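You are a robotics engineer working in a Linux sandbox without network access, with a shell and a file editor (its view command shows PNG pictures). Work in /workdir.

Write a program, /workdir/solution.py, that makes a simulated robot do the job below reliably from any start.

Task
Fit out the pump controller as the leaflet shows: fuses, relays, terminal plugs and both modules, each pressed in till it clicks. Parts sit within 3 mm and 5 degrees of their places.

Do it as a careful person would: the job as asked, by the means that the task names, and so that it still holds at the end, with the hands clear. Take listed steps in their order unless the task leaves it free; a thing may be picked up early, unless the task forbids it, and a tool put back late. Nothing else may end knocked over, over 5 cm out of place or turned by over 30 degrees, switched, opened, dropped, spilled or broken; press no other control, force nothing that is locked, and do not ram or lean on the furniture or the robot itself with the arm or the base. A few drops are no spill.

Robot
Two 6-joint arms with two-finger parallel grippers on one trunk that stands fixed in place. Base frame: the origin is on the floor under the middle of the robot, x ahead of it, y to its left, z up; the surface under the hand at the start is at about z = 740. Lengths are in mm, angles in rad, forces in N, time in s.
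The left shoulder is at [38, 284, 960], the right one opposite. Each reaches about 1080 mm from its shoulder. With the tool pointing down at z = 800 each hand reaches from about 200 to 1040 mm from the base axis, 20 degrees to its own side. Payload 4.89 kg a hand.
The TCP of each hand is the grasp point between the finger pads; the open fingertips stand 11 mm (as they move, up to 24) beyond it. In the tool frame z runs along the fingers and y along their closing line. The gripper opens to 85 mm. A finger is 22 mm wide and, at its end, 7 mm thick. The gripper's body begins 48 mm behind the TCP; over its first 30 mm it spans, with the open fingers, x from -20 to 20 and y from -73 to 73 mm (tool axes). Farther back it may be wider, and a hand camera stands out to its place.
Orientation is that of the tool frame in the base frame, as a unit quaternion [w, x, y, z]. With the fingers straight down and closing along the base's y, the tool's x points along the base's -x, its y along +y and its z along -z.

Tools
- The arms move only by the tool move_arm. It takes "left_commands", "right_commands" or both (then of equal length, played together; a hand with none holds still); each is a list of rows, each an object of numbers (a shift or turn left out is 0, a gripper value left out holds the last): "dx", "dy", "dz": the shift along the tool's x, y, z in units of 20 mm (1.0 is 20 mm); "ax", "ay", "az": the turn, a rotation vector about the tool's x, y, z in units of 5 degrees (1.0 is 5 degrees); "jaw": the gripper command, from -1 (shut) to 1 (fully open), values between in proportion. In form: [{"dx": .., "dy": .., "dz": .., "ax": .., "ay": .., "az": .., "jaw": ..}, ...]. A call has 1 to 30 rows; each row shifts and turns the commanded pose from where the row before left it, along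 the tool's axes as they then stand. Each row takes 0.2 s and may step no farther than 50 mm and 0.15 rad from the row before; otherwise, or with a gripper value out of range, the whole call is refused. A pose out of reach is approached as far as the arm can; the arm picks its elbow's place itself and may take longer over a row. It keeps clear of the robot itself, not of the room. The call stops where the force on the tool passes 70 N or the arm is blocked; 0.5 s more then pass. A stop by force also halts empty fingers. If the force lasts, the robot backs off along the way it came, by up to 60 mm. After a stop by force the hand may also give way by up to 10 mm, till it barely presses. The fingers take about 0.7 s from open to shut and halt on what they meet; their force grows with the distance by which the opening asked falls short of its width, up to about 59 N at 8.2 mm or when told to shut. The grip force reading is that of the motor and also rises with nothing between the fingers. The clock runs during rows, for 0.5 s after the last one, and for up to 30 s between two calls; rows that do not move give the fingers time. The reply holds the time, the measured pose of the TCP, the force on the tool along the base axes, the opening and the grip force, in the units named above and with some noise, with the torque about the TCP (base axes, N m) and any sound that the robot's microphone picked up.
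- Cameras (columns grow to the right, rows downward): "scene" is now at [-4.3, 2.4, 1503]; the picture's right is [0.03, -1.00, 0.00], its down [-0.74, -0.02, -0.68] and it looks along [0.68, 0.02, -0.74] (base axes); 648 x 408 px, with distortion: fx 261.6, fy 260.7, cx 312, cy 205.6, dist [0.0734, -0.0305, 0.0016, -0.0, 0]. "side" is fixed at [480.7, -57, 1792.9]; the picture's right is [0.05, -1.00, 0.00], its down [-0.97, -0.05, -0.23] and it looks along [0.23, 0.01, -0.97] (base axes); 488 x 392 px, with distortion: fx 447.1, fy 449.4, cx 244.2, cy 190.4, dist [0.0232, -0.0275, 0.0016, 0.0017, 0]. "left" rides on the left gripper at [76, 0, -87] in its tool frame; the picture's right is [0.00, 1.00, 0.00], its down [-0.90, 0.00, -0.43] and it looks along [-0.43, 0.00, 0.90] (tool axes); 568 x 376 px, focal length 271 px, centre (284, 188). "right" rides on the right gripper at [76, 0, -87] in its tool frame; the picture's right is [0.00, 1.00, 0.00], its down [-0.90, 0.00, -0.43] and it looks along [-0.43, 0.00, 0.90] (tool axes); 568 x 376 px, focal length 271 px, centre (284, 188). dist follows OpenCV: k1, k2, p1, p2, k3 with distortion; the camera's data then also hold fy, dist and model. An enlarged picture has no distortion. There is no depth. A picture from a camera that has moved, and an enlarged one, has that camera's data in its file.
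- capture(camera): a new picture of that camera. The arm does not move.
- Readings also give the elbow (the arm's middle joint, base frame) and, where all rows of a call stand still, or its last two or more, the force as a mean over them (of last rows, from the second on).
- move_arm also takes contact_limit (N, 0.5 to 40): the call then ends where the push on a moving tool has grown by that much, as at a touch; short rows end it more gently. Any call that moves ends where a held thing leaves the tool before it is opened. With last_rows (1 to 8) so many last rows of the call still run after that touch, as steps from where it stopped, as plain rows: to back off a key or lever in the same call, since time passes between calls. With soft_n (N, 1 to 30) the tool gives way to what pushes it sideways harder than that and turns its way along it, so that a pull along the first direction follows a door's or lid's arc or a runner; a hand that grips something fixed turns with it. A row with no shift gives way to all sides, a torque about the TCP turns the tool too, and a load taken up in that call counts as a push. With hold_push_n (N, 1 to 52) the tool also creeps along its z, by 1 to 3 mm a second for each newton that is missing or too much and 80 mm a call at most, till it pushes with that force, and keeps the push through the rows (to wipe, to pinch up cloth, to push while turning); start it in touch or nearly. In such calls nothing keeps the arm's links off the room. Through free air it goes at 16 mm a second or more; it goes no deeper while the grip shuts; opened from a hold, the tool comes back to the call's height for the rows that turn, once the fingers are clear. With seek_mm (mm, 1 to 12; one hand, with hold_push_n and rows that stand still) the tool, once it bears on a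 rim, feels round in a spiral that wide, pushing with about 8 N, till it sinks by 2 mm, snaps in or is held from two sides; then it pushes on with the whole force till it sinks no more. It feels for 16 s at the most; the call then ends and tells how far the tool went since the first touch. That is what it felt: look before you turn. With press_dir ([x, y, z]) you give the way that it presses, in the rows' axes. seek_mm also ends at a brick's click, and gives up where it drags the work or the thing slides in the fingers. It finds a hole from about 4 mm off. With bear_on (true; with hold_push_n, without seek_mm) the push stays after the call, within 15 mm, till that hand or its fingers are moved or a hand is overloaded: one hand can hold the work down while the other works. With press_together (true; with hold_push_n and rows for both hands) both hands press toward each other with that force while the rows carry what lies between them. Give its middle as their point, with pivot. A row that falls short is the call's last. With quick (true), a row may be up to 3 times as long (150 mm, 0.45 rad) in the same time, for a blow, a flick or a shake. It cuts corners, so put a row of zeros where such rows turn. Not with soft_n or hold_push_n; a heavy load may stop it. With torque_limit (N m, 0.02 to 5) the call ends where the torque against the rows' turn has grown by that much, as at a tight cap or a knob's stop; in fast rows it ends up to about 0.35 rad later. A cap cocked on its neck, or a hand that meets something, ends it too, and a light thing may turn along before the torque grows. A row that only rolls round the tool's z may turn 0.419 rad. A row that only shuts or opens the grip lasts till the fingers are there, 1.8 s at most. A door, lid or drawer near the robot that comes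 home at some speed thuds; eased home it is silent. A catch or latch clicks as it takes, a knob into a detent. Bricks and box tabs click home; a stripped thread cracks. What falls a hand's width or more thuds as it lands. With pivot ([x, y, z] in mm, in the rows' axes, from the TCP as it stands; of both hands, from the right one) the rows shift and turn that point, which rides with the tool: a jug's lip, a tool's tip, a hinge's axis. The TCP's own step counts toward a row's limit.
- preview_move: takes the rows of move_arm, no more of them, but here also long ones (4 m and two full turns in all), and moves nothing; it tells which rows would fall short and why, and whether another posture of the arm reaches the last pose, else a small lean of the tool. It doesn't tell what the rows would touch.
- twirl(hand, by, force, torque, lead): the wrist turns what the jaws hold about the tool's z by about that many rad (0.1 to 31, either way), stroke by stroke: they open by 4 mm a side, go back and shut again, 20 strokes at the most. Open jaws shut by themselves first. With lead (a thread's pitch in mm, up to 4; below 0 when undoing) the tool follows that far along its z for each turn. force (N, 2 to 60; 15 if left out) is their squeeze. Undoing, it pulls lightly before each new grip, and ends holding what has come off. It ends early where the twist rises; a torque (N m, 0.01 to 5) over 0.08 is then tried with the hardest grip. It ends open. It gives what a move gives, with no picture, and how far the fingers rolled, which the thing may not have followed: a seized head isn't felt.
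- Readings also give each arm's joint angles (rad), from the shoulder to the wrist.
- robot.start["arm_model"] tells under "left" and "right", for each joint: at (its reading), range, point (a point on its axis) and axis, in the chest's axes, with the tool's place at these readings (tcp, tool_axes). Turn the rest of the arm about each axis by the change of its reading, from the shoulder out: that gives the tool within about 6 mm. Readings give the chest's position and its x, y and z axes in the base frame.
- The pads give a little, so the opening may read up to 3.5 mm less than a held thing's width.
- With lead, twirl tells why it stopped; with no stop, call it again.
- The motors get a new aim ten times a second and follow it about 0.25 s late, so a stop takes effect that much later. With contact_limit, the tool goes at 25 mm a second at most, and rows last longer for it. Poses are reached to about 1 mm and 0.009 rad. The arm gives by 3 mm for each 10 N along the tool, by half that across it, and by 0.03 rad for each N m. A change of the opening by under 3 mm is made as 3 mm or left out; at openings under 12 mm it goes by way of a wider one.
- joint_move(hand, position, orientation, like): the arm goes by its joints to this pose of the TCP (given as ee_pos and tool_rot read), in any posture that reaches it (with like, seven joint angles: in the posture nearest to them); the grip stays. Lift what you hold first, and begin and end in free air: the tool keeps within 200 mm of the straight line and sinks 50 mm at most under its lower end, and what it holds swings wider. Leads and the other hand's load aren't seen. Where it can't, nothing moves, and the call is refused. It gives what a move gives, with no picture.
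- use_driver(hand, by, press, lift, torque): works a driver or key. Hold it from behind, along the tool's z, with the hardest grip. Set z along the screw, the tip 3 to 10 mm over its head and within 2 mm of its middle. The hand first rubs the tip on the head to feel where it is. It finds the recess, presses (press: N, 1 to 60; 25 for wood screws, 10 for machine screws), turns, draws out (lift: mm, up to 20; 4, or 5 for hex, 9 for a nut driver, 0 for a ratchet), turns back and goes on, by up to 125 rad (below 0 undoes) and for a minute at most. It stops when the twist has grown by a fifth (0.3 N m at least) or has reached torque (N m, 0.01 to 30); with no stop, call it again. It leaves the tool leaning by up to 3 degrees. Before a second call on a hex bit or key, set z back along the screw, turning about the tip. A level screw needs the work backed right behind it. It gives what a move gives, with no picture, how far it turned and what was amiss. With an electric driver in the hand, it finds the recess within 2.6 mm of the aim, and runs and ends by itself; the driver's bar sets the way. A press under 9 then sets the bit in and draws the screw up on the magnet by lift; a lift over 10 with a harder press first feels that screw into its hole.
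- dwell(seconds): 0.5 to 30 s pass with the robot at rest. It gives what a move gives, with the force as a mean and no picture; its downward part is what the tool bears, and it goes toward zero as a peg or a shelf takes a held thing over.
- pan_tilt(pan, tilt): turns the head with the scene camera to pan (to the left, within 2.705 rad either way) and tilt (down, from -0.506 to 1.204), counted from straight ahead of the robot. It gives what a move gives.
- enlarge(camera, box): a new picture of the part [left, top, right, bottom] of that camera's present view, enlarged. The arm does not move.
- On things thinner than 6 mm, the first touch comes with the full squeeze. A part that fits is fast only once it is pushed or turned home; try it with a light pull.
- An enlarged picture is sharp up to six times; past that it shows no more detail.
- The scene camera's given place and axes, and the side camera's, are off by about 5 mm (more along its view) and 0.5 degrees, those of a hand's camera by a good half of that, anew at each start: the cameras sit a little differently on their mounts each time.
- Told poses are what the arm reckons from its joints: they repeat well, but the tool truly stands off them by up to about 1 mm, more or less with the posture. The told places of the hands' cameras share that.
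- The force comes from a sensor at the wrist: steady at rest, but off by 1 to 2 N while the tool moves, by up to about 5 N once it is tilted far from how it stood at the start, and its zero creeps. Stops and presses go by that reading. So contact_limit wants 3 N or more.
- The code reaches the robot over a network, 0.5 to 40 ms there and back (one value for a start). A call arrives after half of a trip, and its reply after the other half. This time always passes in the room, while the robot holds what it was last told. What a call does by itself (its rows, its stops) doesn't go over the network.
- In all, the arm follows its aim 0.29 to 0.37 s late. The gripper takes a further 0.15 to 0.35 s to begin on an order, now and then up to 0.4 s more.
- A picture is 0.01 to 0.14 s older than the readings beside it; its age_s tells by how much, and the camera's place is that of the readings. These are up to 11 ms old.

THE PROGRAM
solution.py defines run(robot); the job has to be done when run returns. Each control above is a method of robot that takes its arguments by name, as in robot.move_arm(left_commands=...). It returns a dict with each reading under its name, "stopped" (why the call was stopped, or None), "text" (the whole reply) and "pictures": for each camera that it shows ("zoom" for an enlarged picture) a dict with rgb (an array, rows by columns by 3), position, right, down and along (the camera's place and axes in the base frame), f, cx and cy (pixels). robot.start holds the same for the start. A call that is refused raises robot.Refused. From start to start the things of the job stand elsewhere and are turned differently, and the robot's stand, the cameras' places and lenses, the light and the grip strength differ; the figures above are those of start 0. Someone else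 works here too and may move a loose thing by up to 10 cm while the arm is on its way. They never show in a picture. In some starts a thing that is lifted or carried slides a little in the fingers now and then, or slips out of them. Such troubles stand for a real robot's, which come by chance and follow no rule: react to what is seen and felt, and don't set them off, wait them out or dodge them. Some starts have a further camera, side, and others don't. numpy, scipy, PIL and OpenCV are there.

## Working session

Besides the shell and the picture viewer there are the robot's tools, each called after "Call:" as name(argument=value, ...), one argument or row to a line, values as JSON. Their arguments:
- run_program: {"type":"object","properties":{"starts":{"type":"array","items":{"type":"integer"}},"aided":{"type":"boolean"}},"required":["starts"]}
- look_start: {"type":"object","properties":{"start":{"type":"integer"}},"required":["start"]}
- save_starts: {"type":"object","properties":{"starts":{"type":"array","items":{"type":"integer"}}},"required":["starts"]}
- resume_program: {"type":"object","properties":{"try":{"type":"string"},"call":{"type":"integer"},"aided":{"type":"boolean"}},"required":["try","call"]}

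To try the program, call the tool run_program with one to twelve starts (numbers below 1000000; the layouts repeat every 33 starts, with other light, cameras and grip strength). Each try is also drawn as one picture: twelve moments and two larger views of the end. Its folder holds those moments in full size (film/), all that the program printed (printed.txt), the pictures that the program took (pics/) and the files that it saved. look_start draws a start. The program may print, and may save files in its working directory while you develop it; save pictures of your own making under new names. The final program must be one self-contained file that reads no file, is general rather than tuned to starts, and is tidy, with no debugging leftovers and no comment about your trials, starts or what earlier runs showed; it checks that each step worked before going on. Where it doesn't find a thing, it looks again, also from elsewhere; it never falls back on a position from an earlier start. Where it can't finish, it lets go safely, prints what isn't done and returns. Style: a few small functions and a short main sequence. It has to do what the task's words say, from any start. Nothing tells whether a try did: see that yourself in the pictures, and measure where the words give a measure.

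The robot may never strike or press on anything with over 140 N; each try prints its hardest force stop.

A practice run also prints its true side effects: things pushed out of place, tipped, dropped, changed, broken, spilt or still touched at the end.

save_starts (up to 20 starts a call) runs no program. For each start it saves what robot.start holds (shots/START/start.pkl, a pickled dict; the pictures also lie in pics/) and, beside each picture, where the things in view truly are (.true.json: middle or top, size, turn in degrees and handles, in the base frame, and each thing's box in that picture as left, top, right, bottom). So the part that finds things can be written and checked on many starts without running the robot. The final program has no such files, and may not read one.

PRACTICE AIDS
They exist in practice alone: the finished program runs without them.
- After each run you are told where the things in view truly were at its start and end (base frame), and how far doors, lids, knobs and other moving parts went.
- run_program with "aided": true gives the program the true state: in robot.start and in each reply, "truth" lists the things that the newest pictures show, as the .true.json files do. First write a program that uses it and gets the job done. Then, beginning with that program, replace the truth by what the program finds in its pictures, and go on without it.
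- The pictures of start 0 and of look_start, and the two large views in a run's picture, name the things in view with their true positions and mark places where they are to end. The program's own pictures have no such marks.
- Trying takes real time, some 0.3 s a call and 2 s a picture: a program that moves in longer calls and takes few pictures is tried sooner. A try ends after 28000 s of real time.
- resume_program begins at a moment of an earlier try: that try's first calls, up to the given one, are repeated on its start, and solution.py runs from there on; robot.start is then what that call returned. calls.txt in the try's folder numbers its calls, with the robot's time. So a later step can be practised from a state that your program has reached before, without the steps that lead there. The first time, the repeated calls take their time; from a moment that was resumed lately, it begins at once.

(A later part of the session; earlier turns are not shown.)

```bash
cd /workdir && ls && wc -l src/*.py && cat src/1_geometry.py src/2_models.py
```

```text
dev
pics
runs
shots
solution.py
src
start0
tools
  184 src/1_geometry.py
  126 src/2_models.py
  311 src/3_vision.py
  148 src/4_arms.py
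  194 src/5_bench.py
   92 src/6_plan.py
  199 src/7_skills.py
 1254 total
"""Fits out the pump controller: fuses, relays, terminal plugs, network module, display.

Things are found by fitting solid models to pictures. A part is picked up as it lies, turned over on
the table if need be, lined up with its socket by sight, set in, and pressed home with shut fingers.
Lengths are in mm, angles in rad; a pose is a 4 x 4 matrix, and most helpers take stacks of them.
"""
from contextlib import suppress
from functools import cached_property, lru_cache
from itertools import product

import cv2
import numpy as np
from scipy.optimize import least_squares
from scipy.spatial import ConvexHull
from scipy.spatial.transform import Rotation

X, Y, Z = np.eye(3)
TABLE_Z = 740.0
RANDOM = np.random.default_rng(0)
inv, norm = np.linalg.inv, np.linalg.norm


class Setback(Exception):
    """A step did not work out."""


# ---------------------------------------------------------------- geometry

def pose(place=(0, 0, 0), axes=np.eye(3)):
    place, axes = np.asarray(place, float), np.asarray(axes, float)
    out = np.zeros(np.broadcast_shapes(place.shape[:-1], axes.shape[:-2]) + (4, 4))
    out[..., :3, :3], out[..., :3, 3], out[..., 3, 3] = axes, place, 1
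    return out


def turn(vector):
    return pose(axes=Rotation.from_rotvec(vector).as_matrix())


def turn_vector(frame):
    return Rotation.from_matrix(frame[..., :3, :3]).as_rotvec()


def swing(start, end):
    """The smallest turn vector that takes one direction to another."""
    axis = np.cross(start, end)
    return unit(axis) * np.arctan2(norm(axis), start @ end)


def unit(vector):
    return vector / (norm(vector, axis=-1, keepdims=True) + 1e-12)


def carry(frame, points):
    """Points under one frame, or one point under many frames."""
    return np.asarray(points) @ np.swapaxes(frame[..., :3, :3], -1, -2) + frame[..., :3, 3]


def nudged(frame, step, pivot):
    """The frame turned by step[:3] about its own point pivot and shifted by step[3:]."""
    out = turn(step[..., :3]) @ frame
    out[..., :3, 3] += carry(frame, pivot) - carry(out, pivot) + step[..., 3:]
    return out


def apart(first, second, lever):
    """How far two poses lie apart, with their turn counted at that lever."""
    change = first - second
    return norm(change[..., :3, 3], axis=-1) + lever * norm(change[..., :3, :3], axis=(-2, -1)) / np.sqrt(2)


def sphere_points(count):
    index = np.arange(count) + 0.5
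    z, angle = 1 - 2 * index / count, np.pi * (1 + 5 ** 0.5) * index
    return np.c_[np.sqrt(1 - z * z) * np.cos(angle), np.sqrt(1 - z * z) * np.sin(angle), z]


FACES = turn(np.array([0 * X, 2 * X, X, -X, Y, -Y]) * np.pi / 2)


def span(middle, width):
    return middle - width / 2, middle + width / 2


def block(x, y, z, bevel=0.0):
    """Corners of a box. Each side is a range, or a width about zero."""
    ranges = np.array([span(0, side) if np.isscalar(side) else side for side in (x, y, z)], float)
    signs = np.array(list(product((-1, 1), repeat=3)))
    cuts = (1 - np.eye(3)) * bevel if bevel else [0]
    return np.vstack([ranges.mean(1) + signs * (np.ptp(ranges, axis=1) / 2 - cut) for cut in cuts])


def lathe(x, y, *rings, sides=16):
    """Corners of an upright round body from its rings (radius, height)."""
    angle = np.arange(sides) * 2 * np.pi / sides
    return np.vstack([np.c_[x + r * np.cos(angle), y + r * np.sin(angle), np.full(sides, z)] for r, z in rings])


def bounds(*corner_sets):
    """The boxes (lowest and highest corner) round sets of corners."""
    return np.array([[corners.min(0), corners.max(0)] for corners in corner_sets])


def gap(boxes, other_boxes, frames):
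    """The least room between two sets of boxes, for each pose of the second in the first's frame."""
    frames = np.reshape(frames, (-1, 4, 4)).astype(np.float32)
    if len(frames) > 500:
        return np.concatenate([gap(boxes, other_boxes, frames[i:i + 500]) for i in range(0, len(frames), 500)])
    theirs = np.swapaxes(frames[:, :3, :3], 1, 2)
    ours = np.broadcast_to(np.eye(3), theirs.shape)
    crossed = np.cross(ours[:, :, None], theirs[:, None]).reshape(-1, 9, 3) + 1e-4 * X
    axes = unit(np.concatenate([ours, theirs, crossed], 1))

    def shadows(some, directions):
        return np.float32(directions @ some.mean(1).T), np.float32(abs(directions) @ np.ptp(some, axis=1).T / 2)

    middle, half = shadows(boxes, axes)
    other_middle, other_half = shadows(other_boxes, axes @ frames[:, :3, :3])
    other_middle += axes @ frames[:, :3, 3:]
    room = abs(middle[..., None] - other_middle[:, :, None]) - half[..., None] - other_half[:, :, None]
    return room.max(1).min((1, 2), initial=np.inf)


class Shape:
    """A rigid thing made of convex solids (colour, corners), sampled about every pitch mm."""

    SIGHTS = np.float32(sphere_points(300))

    def __init__(self, solids, pitch=3.0, boxes=(), telltale=None):
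        self.solids, self.pitch, self.colours = solids, pitch, sorted({colour for colour, _ in solids})
        self.telltale = telltale or [solids[0][0]]
        self.extent = bounds(np.vstack([corners for _, corners in solids] + list(boxes)))
        self.boxes = bounds(*boxes) if boxes else self.extent
        self.middle, self.radius = self.extent[0].mean(0), norm(np.ptp(self.extent[0], axis=0)) / 2
        self.hulls = [ConvexHull(corners) for _, corners in solids]
        planes = [np.unique(hull.equations.round(5), axis=0) for hull in self.hulls]
        self.planes, self.first_plane = np.float32(np.vstack(planes)), np.cumsum([0] + [*map(len, planes[:-1])])

    def hides(self, points, eye):
        """Which of the points this shape hides from the eye; both in its own frame."""
        height = np.float32(points) @ self.planes[:, :3].T + self.planes[:, 3] + 0.01
        climb = np.float32(eye - points) @ self.planes[:, :3].T + 1e-6
        crossing = -height / climb
        enter = np.maximum.reduceat(np.where(climb < 0, crossing, 0), self.first_plane, axis=1)
        leave = np.minimum.reduceat(np.where(climb > 0, crossing, 1), self.first_plane, axis=1)
        return (np.maximum(enter, 0) < leave).any(1)

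    @cached_property
    def edges(self):
        """Samples of the edges: place, direction and the normals of the two faces that meet."""
        samples = []
        for hull in self.hulls:
            normals, owed = hull.equations[:, :3], 0.5
            for face, side in product(range(len(normals)), range(3)):
                other = hull.neighbors[face, side]
                if other > face and normals[face] @ normals[other] < 0.9999:
                    a, b = hull.points[np.delete(hull.simplices[face], side)]
                    count, owed = divmod(owed + norm(b - a) * 2.5 / self.pitch, 1)
                    samples += [(a + (b - a) * (i + 0.5) / count, unit(b - a), normals[face], normals[other])
                                for i in range(int(count)) if norm(b - a) > 0.3]
        return np.swapaxes(samples, 0, 1)

    @cached_property
    def skin(self):
        """Samples of the surface: place, colour and the area that each shows along each of SIGHTS."""
        points, colours, areas = [], [], []
        for (colour, _), hull in zip(self.solids, self.hulls):
            a, b, c = np.swapaxes(hull.points[hull.simplices], 0, 1)
            total = np.cumsum(norm(np.cross(b - a, c - a), axis=1) / 2)
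            index = np.arange(max(16, int(total[-1] / self.pitch ** 2))) + 0.5
            face = np.searchsorted(total, index / len(index) * total[-1])
            share = np.outer(index, (0.75488, 0.56984)) % 1
            share = np.where(share.sum(1, keepdims=True) > 1, 1 - share, share)
            points.append(a[face] + share[:, :1] * (b - a)[face] + share[:, 1:] * (c - a)[face])
            areas.append(hull.equations[face, :3] * total[-1] / len(index))
            colours += [self.colours.index(colour)] * len(index)
        points, areas = np.vstack(points), np.vstack(areas)
        shown = np.float32(np.maximum(self.SIGHTS @ areas.T, 0))
        for row, sight in zip(shown, self.SIGHTS):
            row[row > 0] *= ~self.hides(points[row > 0], sight * 5000)
        seen = shown.any(0)
        return np.float32(points[seen]), np.array(colours)[seen], shown[:, seen]



# ---------------------------------------------------------------- models

def tongue(x, y, length, taper):
    """Corners of a tapered tongue that hangs below z = 0."""
    root = block(x, y, (taper - length, 0))
    return np.vstack([root, (root - np.sign(root - root.mean(0)) * taper) * (X + Y) - length * Z])


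def peg(x, y, radius, length):
    return lathe(x, y, (radius, 0), (radius, radius / 2 - length), (0.7 * radius, -length), sides=12)


def socket(colour, x, y, size, heights, *holes):
    """A block about (x, y) with dark holes (x, y, width, depth) in its top."""
    top = heights[1] + 0.03
    return [(colour, block(span(x, size[0]), span(y, size[1]), heights))] + [
        ("hole", block(span(x + a, width), span(y + b, depth), (top - 1, top))) for a, b, width, depth in holes]


def fuse():
    def rod(*rings):
        return lathe(0, 0, *rings, sides=24)[:, ::-1]
    caps = [("steel", rod((5.08, side * 9.3), (5.08, side * 18.2), (4.3, side * 19))) for side in (-1, 1)]
    return Shape([("green", rod((5, -1.33), (5, 1.33))), ("white", rod((4.93, -9.3), (4.93, 9.3))), *caps], 1.6,
                 [block(38, 10, 5), block(38, 10, 10)], ["green", "white"])


def relay():
    cover, base = block(27.6, 21.6, (5, 36), 1.5), block(28, 22, (0, 5), 0.5)
    pins = [peg(x, y, 1.3, 8) for x, y in RELAY_PINS]
    return Shape([("amber", cover), ("black", base)] + [("steel", pin) for pin in pins],
                 boxes=[np.vstack([cover, base]), np.vstack(pins)])


def plug(colour, poles):
    body, nose = block(POLE * poles, 16.5, (0, 16.45), 1), tongue(POLE * poles - 2, (-3.05, 6.2), 8.5, 0.75)
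    solids = [(colour, body), (colour, nose)]
    for x in (np.arange(poles) - (poles - 1) / 2) * POLE:
        solids += [("steel", lathe(x, -0.9, (2.4, 16.45), (1.95, 17.35), sides=8)),
                   ("black", block(span(x, 4.6), (-8.35, -7), (4.25, 10.5)))]
    return Shape(solids, 2.6, [body, nose])


def network_module():
    body, tabs = block(46, 18, (0, 36), 1.2), [tongue(x, 1.65, 8, 0.4) for x in ((-19, -9), (-5, 19))]
    marks = [("white", block((-17.1, -0.9), 14.1, (35, 36.4))), ("black", block((-15, -3), 10.2, (35, 36.5))),
             ("green", block((10.9, 15.1), 4.2, (35, 36.55))), ("white", block(36.3, (-9.1, -8), (12, 22)))]
    return Shape([("black", body)] + [("gold", tab) for tab in tabs] + marks, boxes=[body, np.vstack(tabs)])


def display_module():
    body, connector = block(56.1, 38.1, (0, 14.3), 1.5), tongue(24, (9.55, 14.45), 8.4, 1.1)
    pegs = [peg(x, -12, 1.8, 9.9) for x in (-22, 22)]
    face = [("screen", block(44.6, (-4.1, 13.9), (13, 14.5)))]
    face += [("black", lathe(x, -12.7, (2.9, 13), (2.9, 14.5))) for x in (-12.7, 0, 12.7)]
    return Shape([("white", body), ("black", connector)] + [("white", one) for one in pegs] + face,
                 boxes=[body, connector, *pegs], telltale=["screen", "white", "black"])


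def controller():
    solids = [("green", block(300, 150, (13.5, 15.1))), ("steel", block(320, 170, (0, 5.5)))]
    solids += [("steel", block(span(x, 3), 170, (0, 22.5))) for x in (-158.5, 158.5)]
    for x in BAYS:
        solids += socket("slate", x, 48, (34, 28), (15, 27.1), *[(a, b, 5.3, 5.3) for a, b in RELAY_PINS])
        solids += [("black", block(span(x + a, 12.1), span(-4, 16), (15, 22.1), 0.6)) for a in (-16.5, 16.5)]
    for colour, poles, x in HEADERS:
        width = POLE * poles
        solids += socket(colour, x, -54, (width + 4.1, 13.2), (15, 24.6), (0, 0, width + 0.75, 10.8))
        solids += [(colour, block(span(x, width + 4.1), (-47.4, -45.3), (15, 28.7), 0.4))]
    solids += socket("white", 56.8, 48, (48.1, 12.1), (15, 26.1), (-14, 0, 12.8, 4.3), (7, 0, 26.7, 4.3))
    solids += socket("white", 100, -24, (30.1, 11.1), (15, 26.1), (0, 0, 27.3, 7.75))
    for x in (78, 122):
        solids += [("white", lathe(x, -48, (5.15, 15), (5.15, 26.1))), ("hole", lathe(x, -48, (3.45, 25), (3.45, 26.13)))]
    solids += [("blue", block((100, 144), (18, 62), (14, 44.9), 2)), ("white", block(span(122, 25.2), span(40, 22.4), (44, 45)))]
    clips = [block(span(x + a, 12), span(-4, 15), (15, 31.4)) for x in BAYS for a in (-17, 17)]
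    return Shape(solids, 7, [corners for colour, corners in solids if colour not in ("hole", "black")] + clips)


def parts_board(nests, stands):
    solids = [("white", block(170, 190, (0, 10)))]
    for x, y, width, depth in nests:
        solids += socket("white", x, y, (width, depth), (10, 22), (0, 0, width - 6.4, depth - 6.4))
    solids += [("white", block(span(x, width), span(y, depth), (10, 22))) for x, y, width, depth in stands]
    return Shape(solids, 8, [corners for colour, corners in solids if colour != "hole"])


def fingertip(opening):
    """How far the fingertips stand beyond the TCP."""
    return np.sqrt(57 ** 2 - (opening / 2 - 6) ** 2) - 33


def hand_boxes(narrow, wide):
    """The room that a hand takes, in its tool frame, at all openings from narrow to wide."""
    inner, outer, front, back = narrow / 2, wide / 2, fingertip(max(narrow, 12)), fingertip(wide)
    finger = [block(22, (inner, outer + 7), (back - 38, front)), block(16, (inner, outer + 13), (back - 40, front - 4.5)),
              block(28, (inner, outer + 31), (back - 62, front - 39)),
              block(36, (inner * 2 / 3, outer * 2 / 3 + 45), (back - 68, front - 56))]
    return bounds(*finger, *[corners * (1, -1, 1) for corners in finger], block(40, 124 + wide / 3.85, (-100, -44)),
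                  block(84, 84, (-290, -100)), block((-56, -30), 36, (-121, -84)), block((36, 99), 28, (-128, -83)))


@lru_cache
def hand_shape(opening):
    return Shape([("print", block(*box.T)) for box in hand_boxes(opening, opening)[:9]])


POLE = 7.62
BAYS = (-120, -65, -10)
RELAY_PINS = ((-8, 6), (-8, -6), (8, 3.5), (8, -3.5))
HEADERS = (("green", 3, -120), ("orange", 4, -60), ("blue", 5, 8))
FUSE, RELAY, NETWORK, DISPLAY, CONTROLLER = fuse(), relay(), network_module(), display_module(), controller()
PARTS_BOARDS = (
    parts_board([(x, 50, 27, 23) for x in (-55, 0, 55)], [(x + a, -40, 8, 17) for x in (-55, 0, 55) for a in (-15, 15)]),
    parts_board([(-59.2, -50, 27.3, 16), (-7.2, -50, 35, 16), (52.3, -50, 42.5, 16), (-47.7, 40, 46, 12)], [(42.5, 35, 33, 25)]))
CARTON = Shape([("carton", block(160, 120, (0, 60)))] + [("print", block(110, span(y, 1), (10, 50))) for y in (-60, 60)], 12)
LEAFLET, LEAFLET_LEAN = Shape([("print", block((-6, 0), 420, (0, 320)))], 20, [block((-6, 4), 430, (0, 325))]), 0.62
WRIST = bounds(block((-170, 70), 110, 110), block((-155, -45), (-210, 0), 110))

# The leaflet's steps: each part's name, shape and seat on the controller.
STEPS = ([("fuse", FUSE, (x, -4, 27.1)) for x in BAYS],
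         [("relay", RELAY, (x, 48, 27.1)) for x in BAYS],
         [(colour + " plug", plug(colour, poles), (x, -55.55, 24.6)) for colour, poles, x in HEADERS],
         [("network module", NETWORK, (56.8, 48, 26.1))],
         [("display module", DISPLAY, (100, -36, 26.1))])
```

```bash
cd /workdir && cat src/3_vision.py
```

```text
# ---------------------------------------------------------------- vision

# The lowest and the highest hue, saturation and value of each colour.
COLOURS = {
    "table": ((192, 0.17, 0.1), (232, 0.68, 1)), "blue": ((204, 0.52, 0.15), (235, 1, 1)),
    "green": ((110, 0.22, 0.1), (175, 1, 1)), "screen": ((60, 0.13, 0.2), (135, 0.6, 1)),
    "orange": ((8, 0.5, 0.18), (28, 1, 1)), "amber": ((20, 0.45, 0.18), (40, 1, 1)),
    "gold": ((35, 0.4, 0.12), (58, 1, 1)), "carton": ((20, 0.25, 0.1), (48, 1, 1)),
    "white": ((0, 0, 0.26), (360, 0.21, 1)), "steel": ((0, 0, 0.1), (360, 0.6, 1)),
    "slate": ((0, 0, 0), (360, 0.4, 0.55)), "hole": ((0, 0, 0), (360, 1, 0.42)),
    "black": ((0, 0, 0), (360, 1, 0.27)), "sheen": ((0, 0, 0), (360, 0.15, 0.45)),
}
TABLE_COLOUR = (68, 94, 122)


def camera_frame(picture):
    axes = np.column_stack([picture["right"], picture["down"], picture["along"]])
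    return pose(picture["position"], Rotation.from_matrix(axes).as_matrix())


def lens_matrix(picture):
    return np.array([[picture["f"], 0, picture["cx"] - 0.5], [0, picture["f"], picture["cy"] - 0.5], [0, 0, 1]])


class View:
    """A picture, its camera's frame, and the scenery (shape, frame) that is known to be there."""

    def __init__(self, picture, frame, scenery=()):
        self.rgb, self.frame, self.eye, self.scenery = picture["rgb"], frame, frame[:3, 3], scenery
        self.focal, self.matrix = picture["f"], lens_matrix(picture) @ inv(frame)[:3]
        self.size, self.blurred = np.array(self.rgb.shape[1::-1]), {}

    def project(self, points):
        """Pixels of points in the room, and how many pixels a millimetre covers there."""
        rays = carry(self.matrix, points)
        depth = np.maximum(rays[..., 2:], 1)
        return rays[..., :2] / depth, self.focal / depth

    def ground(self, rows, columns, height):
        """The points at that height over the table that these pixels show."""
        rays = np.c_[columns, rows, np.ones(len(rows))] @ inv(self.matrix[:, :3]).T
        return self.eye + rays * (TABLE_Z + height - self.eye[2]) / rays[:, 2:]

    def sees(self, points):
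        pixels = self.project(points)[0]
        clear = ((pixels > 3) & (pixels < self.size - 4)).all(1)
        for shape, frame in self.scenery:
            aside = norm(np.cross(unit(points - self.eye), carry(frame, shape.middle) - self.eye), axis=1)
            behind = clear & (aside < shape.radius)
            clear[behind] = ~shape.hides(carry(inv(frame), points[behind]), carry(inv(frame), self.eye))
        return clear

    @cached_property
    def masks(self):
        hsv = cv2.cvtColor(cv2.GaussianBlur(np.float32(self.rgb) / 256, (0, 0), 0.7), cv2.COLOR_RGB2HSV)
        masks = {colour: cv2.inRange(hsv, *limits) > 0 for colour, limits in COLOURS.items()}
        return {**masks, "print": ~masks["table"], "black": masks["black"] | masks["sheen"]}

    @cached_property
    def explained(self):
        """The pixels that lie off the table, or look like the scenery there."""
        solids = [(carry(frame, corners), 1 << list(self.masks).index(colour))
                  for shape, frame in self.scenery for colour, corners in shape.solids]
        codes = np.zeros(self.rgb.shape[:2], np.uint16)
        for corners, code in sorted(solids, key=lambda solid: solid[0][:, 2].min()):
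            pixels, scale = self.project(corners)
            ahead = pixels[scale[:, 0] < self.focal / 20]
            if len(ahead):
                cv2.fillConvexPoly(codes, cv2.convexHull(np.int32(ahead.round())), code)
        alike = [mask & (cv2.dilate(codes & 1 << i, np.ones((7, 7))) > 0) for i, mask in enumerate(self.masks.values())]
        return np.any([codes == 0, *alike], axis=0)

    def evidence(self, colours, blur):
        """For each colour a map: 1 where it shows and is not explained, 0 where it is, -1 elsewhere."""
        maps = [np.where(self.masks[colour], ~self.explained, np.float32(-1)) for colour in colours]
        return np.array([np.pad(cv2.blur(one, (int(blur) * 2 + 1,) * 2)[1:-1, 1:-1], 1) for one in maps])

    def edges_near(self, pixels, strides):
        """How many strides away the nearest clear edge lies from each pixel, and how much it counts."""
        blur = 0.7 * 1.3 ** max(0, round(np.log(np.median(norm(strides, axis=1)) / 0.78) / np.log(1.3)))
        if blur not in self.blurred:
            self.blurred[blur] = cv2.GaussianBlur(np.float32(self.rgb), (0, 0), blur)
        steps = np.arange(-10, 11)
        line = cv2.remap(self.blurred[blur], np.float32(pixels[:, None] + steps[:, None] * strides[:, None]), None,
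                         cv2.INTER_CUBIC, borderMode=cv2.BORDER_REPLICATE)
        slope = norm(line[:, 2:] - line[:, :-2], axis=2) / (line.mean((1, 2))[:, None] + 40)
        before, here, after = slope[:, :-2], slope[:, 1:-1], slope[:, 2:]
        offset = steps[2:-2] + 0.5 * (after - before) / np.maximum(2 * here - before - after, 1e-6)
        merit = ((here >= before) & (here > after)) * here ** 2 / (here ** 2 + 0.01) * np.exp(-(offset / 4.5) ** 2)
        best = np.arange(len(pixels)), merit.argmax(1)
        return np.clip(offset[best], -9, 9), merit[best]


def plan_view(pictures):
    """Pictures from one place joined into one that looks straight down, a pixel to a millimetre of the table."""
    eye = camera_frame(pictures[0])[:3, 3]
    frame = pose(eye, np.array([-Y, -X, -Z]).T)
    plan = {"rgb": np.full((880, 1700, 3), (150, 0, 150), np.uint8), "f": eye[2] - TABLE_Z, "cx": 900 - eye[1], "cy": 1260 - eye[0]}
    for picture in pictures:
        warp = View(plan, frame).matrix[:, :3] @ inv(View(picture, camera_frame(picture)).matrix[:, :3])
        cv2.warpPerspective(picture["rgb"], warp, (1700, 880), plan["rgb"], borderMode=cv2.BORDER_TRANSPARENT)
    balance = TABLE_COLOUR / np.median(plan["rgb"][300:800, 400:1300], axis=(0, 1))
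    return {**plan, "rgb": np.uint8(np.minimum(plan["rgb"] * balance, 255))}, frame


def table_top(view):
    """The table's shape, as far as a plan view shows it."""
    mask = view.masks["table"] & ~view.masks["black"]
    rows, columns = (np.linspace(*np.flatnonzero(mask.mean(axis) > 0.3)[[15, -15]], 20) for axis in (1, 0))
    points = view.ground(*np.transpose(list(product(rows, columns))), 0)
    return Shape([("table", np.vstack([points, points - 40 * Z]))], boxes=[block(4000, 4000, (0, TABLE_Z))])


def visible_edges(shape, frame, view):
    """The edge samples that the view should show, with a weight that favours outlines over creases."""
    points, directions, left, right = shape.edges
    eye = carry(inv(frame), view.eye)
    facing = np.array([((eye - points) * normal).sum(1) > 0 for normal in (left, right)])
    outline = facing[0] != facing[1]
    keep = outline | facing[0] & ((left * right).sum(1) < 0.8)
    keep[keep] = view.sees(carry(frame, points[keep]))
    keep[keep] = ~shape.hides(points[keep], eye)
    return points[keep], directions[keep], np.where(outline, 1, 0.5)[keep]


def edge_errors(view, points, directions, stride):
    """For edge samples in the room: across which direction, and how far, the picture's edges lie off."""
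    pixels, scale = view.project(points)
    along = unit(view.project(points + 0.1 * directions)[0] - pixels)
    across = unit(np.cross(points - view.eye, directions))
    normal = np.c_[-along[:, 1], along[:, 0]]
    gain = ((view.project(points + 0.1 * across)[0] - pixels) * normal).sum(1) * 10
    length = np.maximum(stride * scale, 0.5)
    offset, merit = view.edges_near(pixels, normal * length)
    return across, offset * length[:, 0] / gain, merit


def snap(shape, frame, views, strides=(0.35, 0.18, 0.09), play=0.4, axis=None):
    """Refines a pose until the shape's edges lie on those in the pictures.

    Each view may be off by about play. With an axis, the shape only turns about it and slides across it.
    Returns the pose, the share of the edges that the pictures bear out, and the pose as the last view sees it."""
    shifts, support = np.zeros((len(views), 3)), 0.0
    stiffness = np.r_[np.full(3, 0.02 * shape.radius ** 2), np.full(3, 0.02), np.repeat(np.ones(len(views)) * 0.3 / np.square(play), 3)]
    lock = np.zeros((len(stiffness),) * 2)
    if axis is not None:
        lock[:3, :3], lock[3:6, 3:6] = np.eye(3) - np.outer(axis, axis), np.outer(axis, axis)
    for stride in strides:
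        samples = [visible_edges(shape, frame, view) for view in views]
        for _ in range(4):
            matrix, pull, found = np.diag(stiffness) + 1e10 * lock, -stiffness * np.r_[np.zeros(6), shifts.ravel()], 0
            for i, (view, (points, directions, weight)) in enumerate(zip(views, samples)):
                if len(points) < 5:
                    continue
                points = carry(frame, points)
                across, error, merit = edge_errors(view, points + shifts[i], directions @ frame[:3, :3].T, stride)
                rows = np.c_[np.cross(points - carry(frame, shape.middle), across), across,
                             np.kron(np.eye(len(views))[i], across)]
                matrix += rows.T @ (rows * (merit * weight)[:, None])
                pull += rows.T @ (error * merit * weight)
                found += merit @ weight
            step = np.linalg.solve(matrix, pull)
            frame, shifts = nudged(frame, step[:6], shape.middle), shifts + step[6:].reshape(-1, 3)
            support = found / (sum(weight.sum() for *_, weight in samples) + 5)
    return frame, support, pose(shifts[-1]) @ frame


def colour_scores(shape, frames, view, maps):
    """For each pose, the evidence under the shape's outline, as a solid angle."""
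    if len(frames) > 300:
        return np.concatenate([colour_scores(shape, frames[i:i + 300], view, maps) for i in range(0, len(frames), 300)])
    points, colours, shown = shape.skin
    rays = np.float32(view.matrix @ frames)
    rays = rays[..., :3] @ points.T + rays[..., 3:]
    columns, rows = (np.clip(rays[:, i] / rays[:, 2] + 0.5, 0, view.size[i] - 1).astype(int) for i in (0, 1))
    sights = ((view.eye - carry(frames, shape.middle))[:, None] @ frames[:, :3, :3])[:, 0]
    areas = shown[(sights @ Shape.SIGHTS.T).argmax(1)]
    return (maps[colours, rows, columns] * areas).sum(1) / (sights ** 2).sum(1)


def fittest(shape, frames, scores, count, spacing):
    """The indices of the best poses, no two of them within the spacing."""
    centred, left, chosen = frames @ pose(shape.middle), np.argsort(-scores), []
    while len(left) and len(chosen) < count:
        chosen.append(left[0])
        left = left[apart(centred[left], centred[left[0]], shape.radius) > spacing]
    return chosen


def search(shape, frames, views, upright=False, count=10):
    """Lets a crowd of poses climb toward the shape's colours in the views; returns the best and their scores."""
    centre = np.median(carry(frames, shape.middle), axis=0)
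    ranges = [norm(view.eye - centre) for view in views]
    free = np.array((0, 0, 1, 1, 1, 0) if upright else [1] * 6) / np.repeat((shape.radius, 1.5), 3)
    areas = np.bincount(shape.skin[1], shape.skin[2].mean(0))
    whole, telltale = areas.sum() * len(views), shape.colours.index(shape.telltale[0])

    def rate(poses):
        return sum(colour_scores(shape, poses, *sight) * far ** 2 for *sight, far in zip(views, maps, ranges)) / whole

    for share, crowd, rounds in ((0.16, 30 * count, 12), (0.08, 8 * count, 30), (0.03, 3 * count, 50)):
        stride = share * shape.radius
        maps = [view.evidence(shape.colours, 0.6 * stride * view.project(centre)[1][0]) for view in views]
        for one in maps:
            one[telltale] = np.maximum(one[telltale], (one[telltale] + 1) * 0.3 * areas.sum() / areas[telltale] - 1)
        frames = frames[fittest(shape, frames, rate(frames), crowd, 0.3 * shape.radius)]
        scores = rate(frames)
        for _ in range(rounds):
            steps = RANDOM.normal(size=(len(frames), 6)) * RANDOM.exponential(stride, (len(frames), 1)) * free
            trials = nudged(frames, steps, shape.middle)
            rated = rate(trials)
            frames[rated > scores], scores = trials[rated > scores], np.maximum(rated, scores)
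    best = fittest(shape, frames, scores, count, 0.5 * shape.radius)
    return frames[best], scores[best]


def likeness(shape, frame, views):
    """The share of the shape's visible surface that has the right colour in the views."""
    points, colours, shown = shape.skin
    right = whole = 0
    for view in views:
        areas = shown[(Shape.SIGHTS @ (carry(inv(frame), view.eye) - shape.middle)).argmax()]
        seen = view.sees(carry(frame, points))
        columns, rows = view.project(carry(frame, points[seen]))[0].round().astype(int).T
        right += areas[seen] @ np.array([view.masks[colour] for colour in shape.colours])[colours[seen], rows, columns]
        whole += areas[seen].sum()
    return right / (whole + 10)


def spins(count, widest=np.pi):
    return turn(np.outer(RANDOM.uniform(-widest, widest, count), Z))


def find_fixture(shape, view):
    """The pose of a large thing that stands on the table (None if there is none), and its merit."""
    rows, columns = np.nonzero(view.masks[shape.telltale[0]] & ~view.explained)
    if len(rows) < 1000:
        return None, 0
    picks = RANDOM.integers(len(rows), size=3000)
    turns = spins(3000, 0.5) @ turn(Y * LEAFLET_LEAN) if shape is LEAFLET else spins(3000)
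    places = view.ground(rows[picks], columns[picks], 20) - carry(turns, shape.middle) * RANDOM.random((3000, 1))
    frames, scores = search(shape, pose(places * (X + Y) + TABLE_Z * Z) @ turns, [view], upright=True, count=16)
    fits = [(*snap(shape, frame, [view], (2, 1, 0.5), 0.01, Z)[:2], score)
            for frame, score in zip(frames, scores) if score > max(0.2, 0.7 * scores[0])]
    return max([(frame, support + 0.3 * score) for frame, support, score in fits], key=merit, default=(None, 0))


def merit(fit):
    return fit[1]


def traces(shape, view, near=None, count=20):
    """Points where the view shows most of a part's telltale colours that nothing known accounts for."""
    size = shape.radius * view.focal / (view.eye[2] - TABLE_Z)
    heat, *lesser = [np.uint8(view.masks[colour] & ~view.explained) for colour in shape.telltale]
    for mask in lesser:
        _, labels, stats, _ = cv2.connectedComponentsWithStats(mask)
        heat = heat + 0.3 * cv2.erode(mask * (stats[:, cv2.CC_STAT_AREA] < 4 * size ** 2)[labels], np.ones((4, 4)))
    heat, peaks = cv2.GaussianBlur(np.float32(heat), (0, 0), size / 4), []
    if near is not None:
        heat /= 1 + (norm(np.indices(view.size).T - view.project(near)[0], axis=2) / size * shape.radius / 35) ** 2
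    while len(peaks) < count and heat.max() > 0.01:
        column, row = cv2.minMaxLoc(heat)[3]
        cv2.circle(heat, (column, row), int(size), 0, -1)
        peaks.append(view.ground([row], [column], 0.5 * shape.radius)[0])
    return peaks


def find_part(shape, views, point):
    """The pose of a part near a point that the views bear out best, and its merit."""
    count = 2500
    tumbles = turn(RANDOM.normal(size=(count, 3)) * RANDOM.choice((0, 0.4), (count, 1))) @ RANDOM.choice(FACES, count)
    frames, scores = search(shape, pose(RANDOM.normal(point, 7, (count, 3))) @ spins(count) @ tumbles @ pose(-shape.middle), views)
    frame, _ = max([match(shape, frame, views) for frame in frames[scores >= scores[0] - 0.4 * abs(scores[0])]], key=merit)
    return max([match(shape, frame @ twin, views) for twin in twins(shape)],
               key=lambda fit: merit(fit) * (1 + keyed(shape, fit[0], views)))


def outline_match(shape, start, views, axis=None):
    """The nearest pose of a part that fits the edges in the views, and its merit."""
    frame, support, as_seen = snap(shape, start, views, (0.5, 0.25, 0.12), axis=axis)
    frame = frame if len(views) > 1 else as_seen
    if shape is FUSE:
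        frame = pose(frame[:3, 3]) @ turn(swing(start[:3, 0], frame[:3, 0])) @ pose(axes=start[:3, :3])
    return frame, support


def match(shape, frame, views):
    """The same, with the colours counting too."""
    frame, support = outline_match(shape, frame, views)
    return frame, support * likeness(shape, frame, views)


def twins(shape):
    """The turns that leave a part's body looking much the same."""
    middle, size = shape.boxes[0].mean(0), np.ptp(shape.boxes[0], axis=0)
    turns = np.concatenate([turn(Z * quarter * np.pi / 2) @ FACES for quarter in range(4)])
    return pose(middle) @ turns[norm(abs(carry(turns, size)) - size, axis=1) < 2] @ pose(-middle)


def keyed(shape, frame, views):
    """The share of the edges of a part's pins or tongues that the views bear out."""
    found = whole = 0
    for view in views:
        points, directions, weight = visible_edges(shape, frame, view)
        low = points[:, 2] < -0.5
        if low.any():
            found += weight[low] @ edge_errors(view, carry(frame, points[low]), directions[low] @ frame[:3, :3].T, 0.1)[2]
            whole += weight[low].sum()
    return found / (whole + 5)
```

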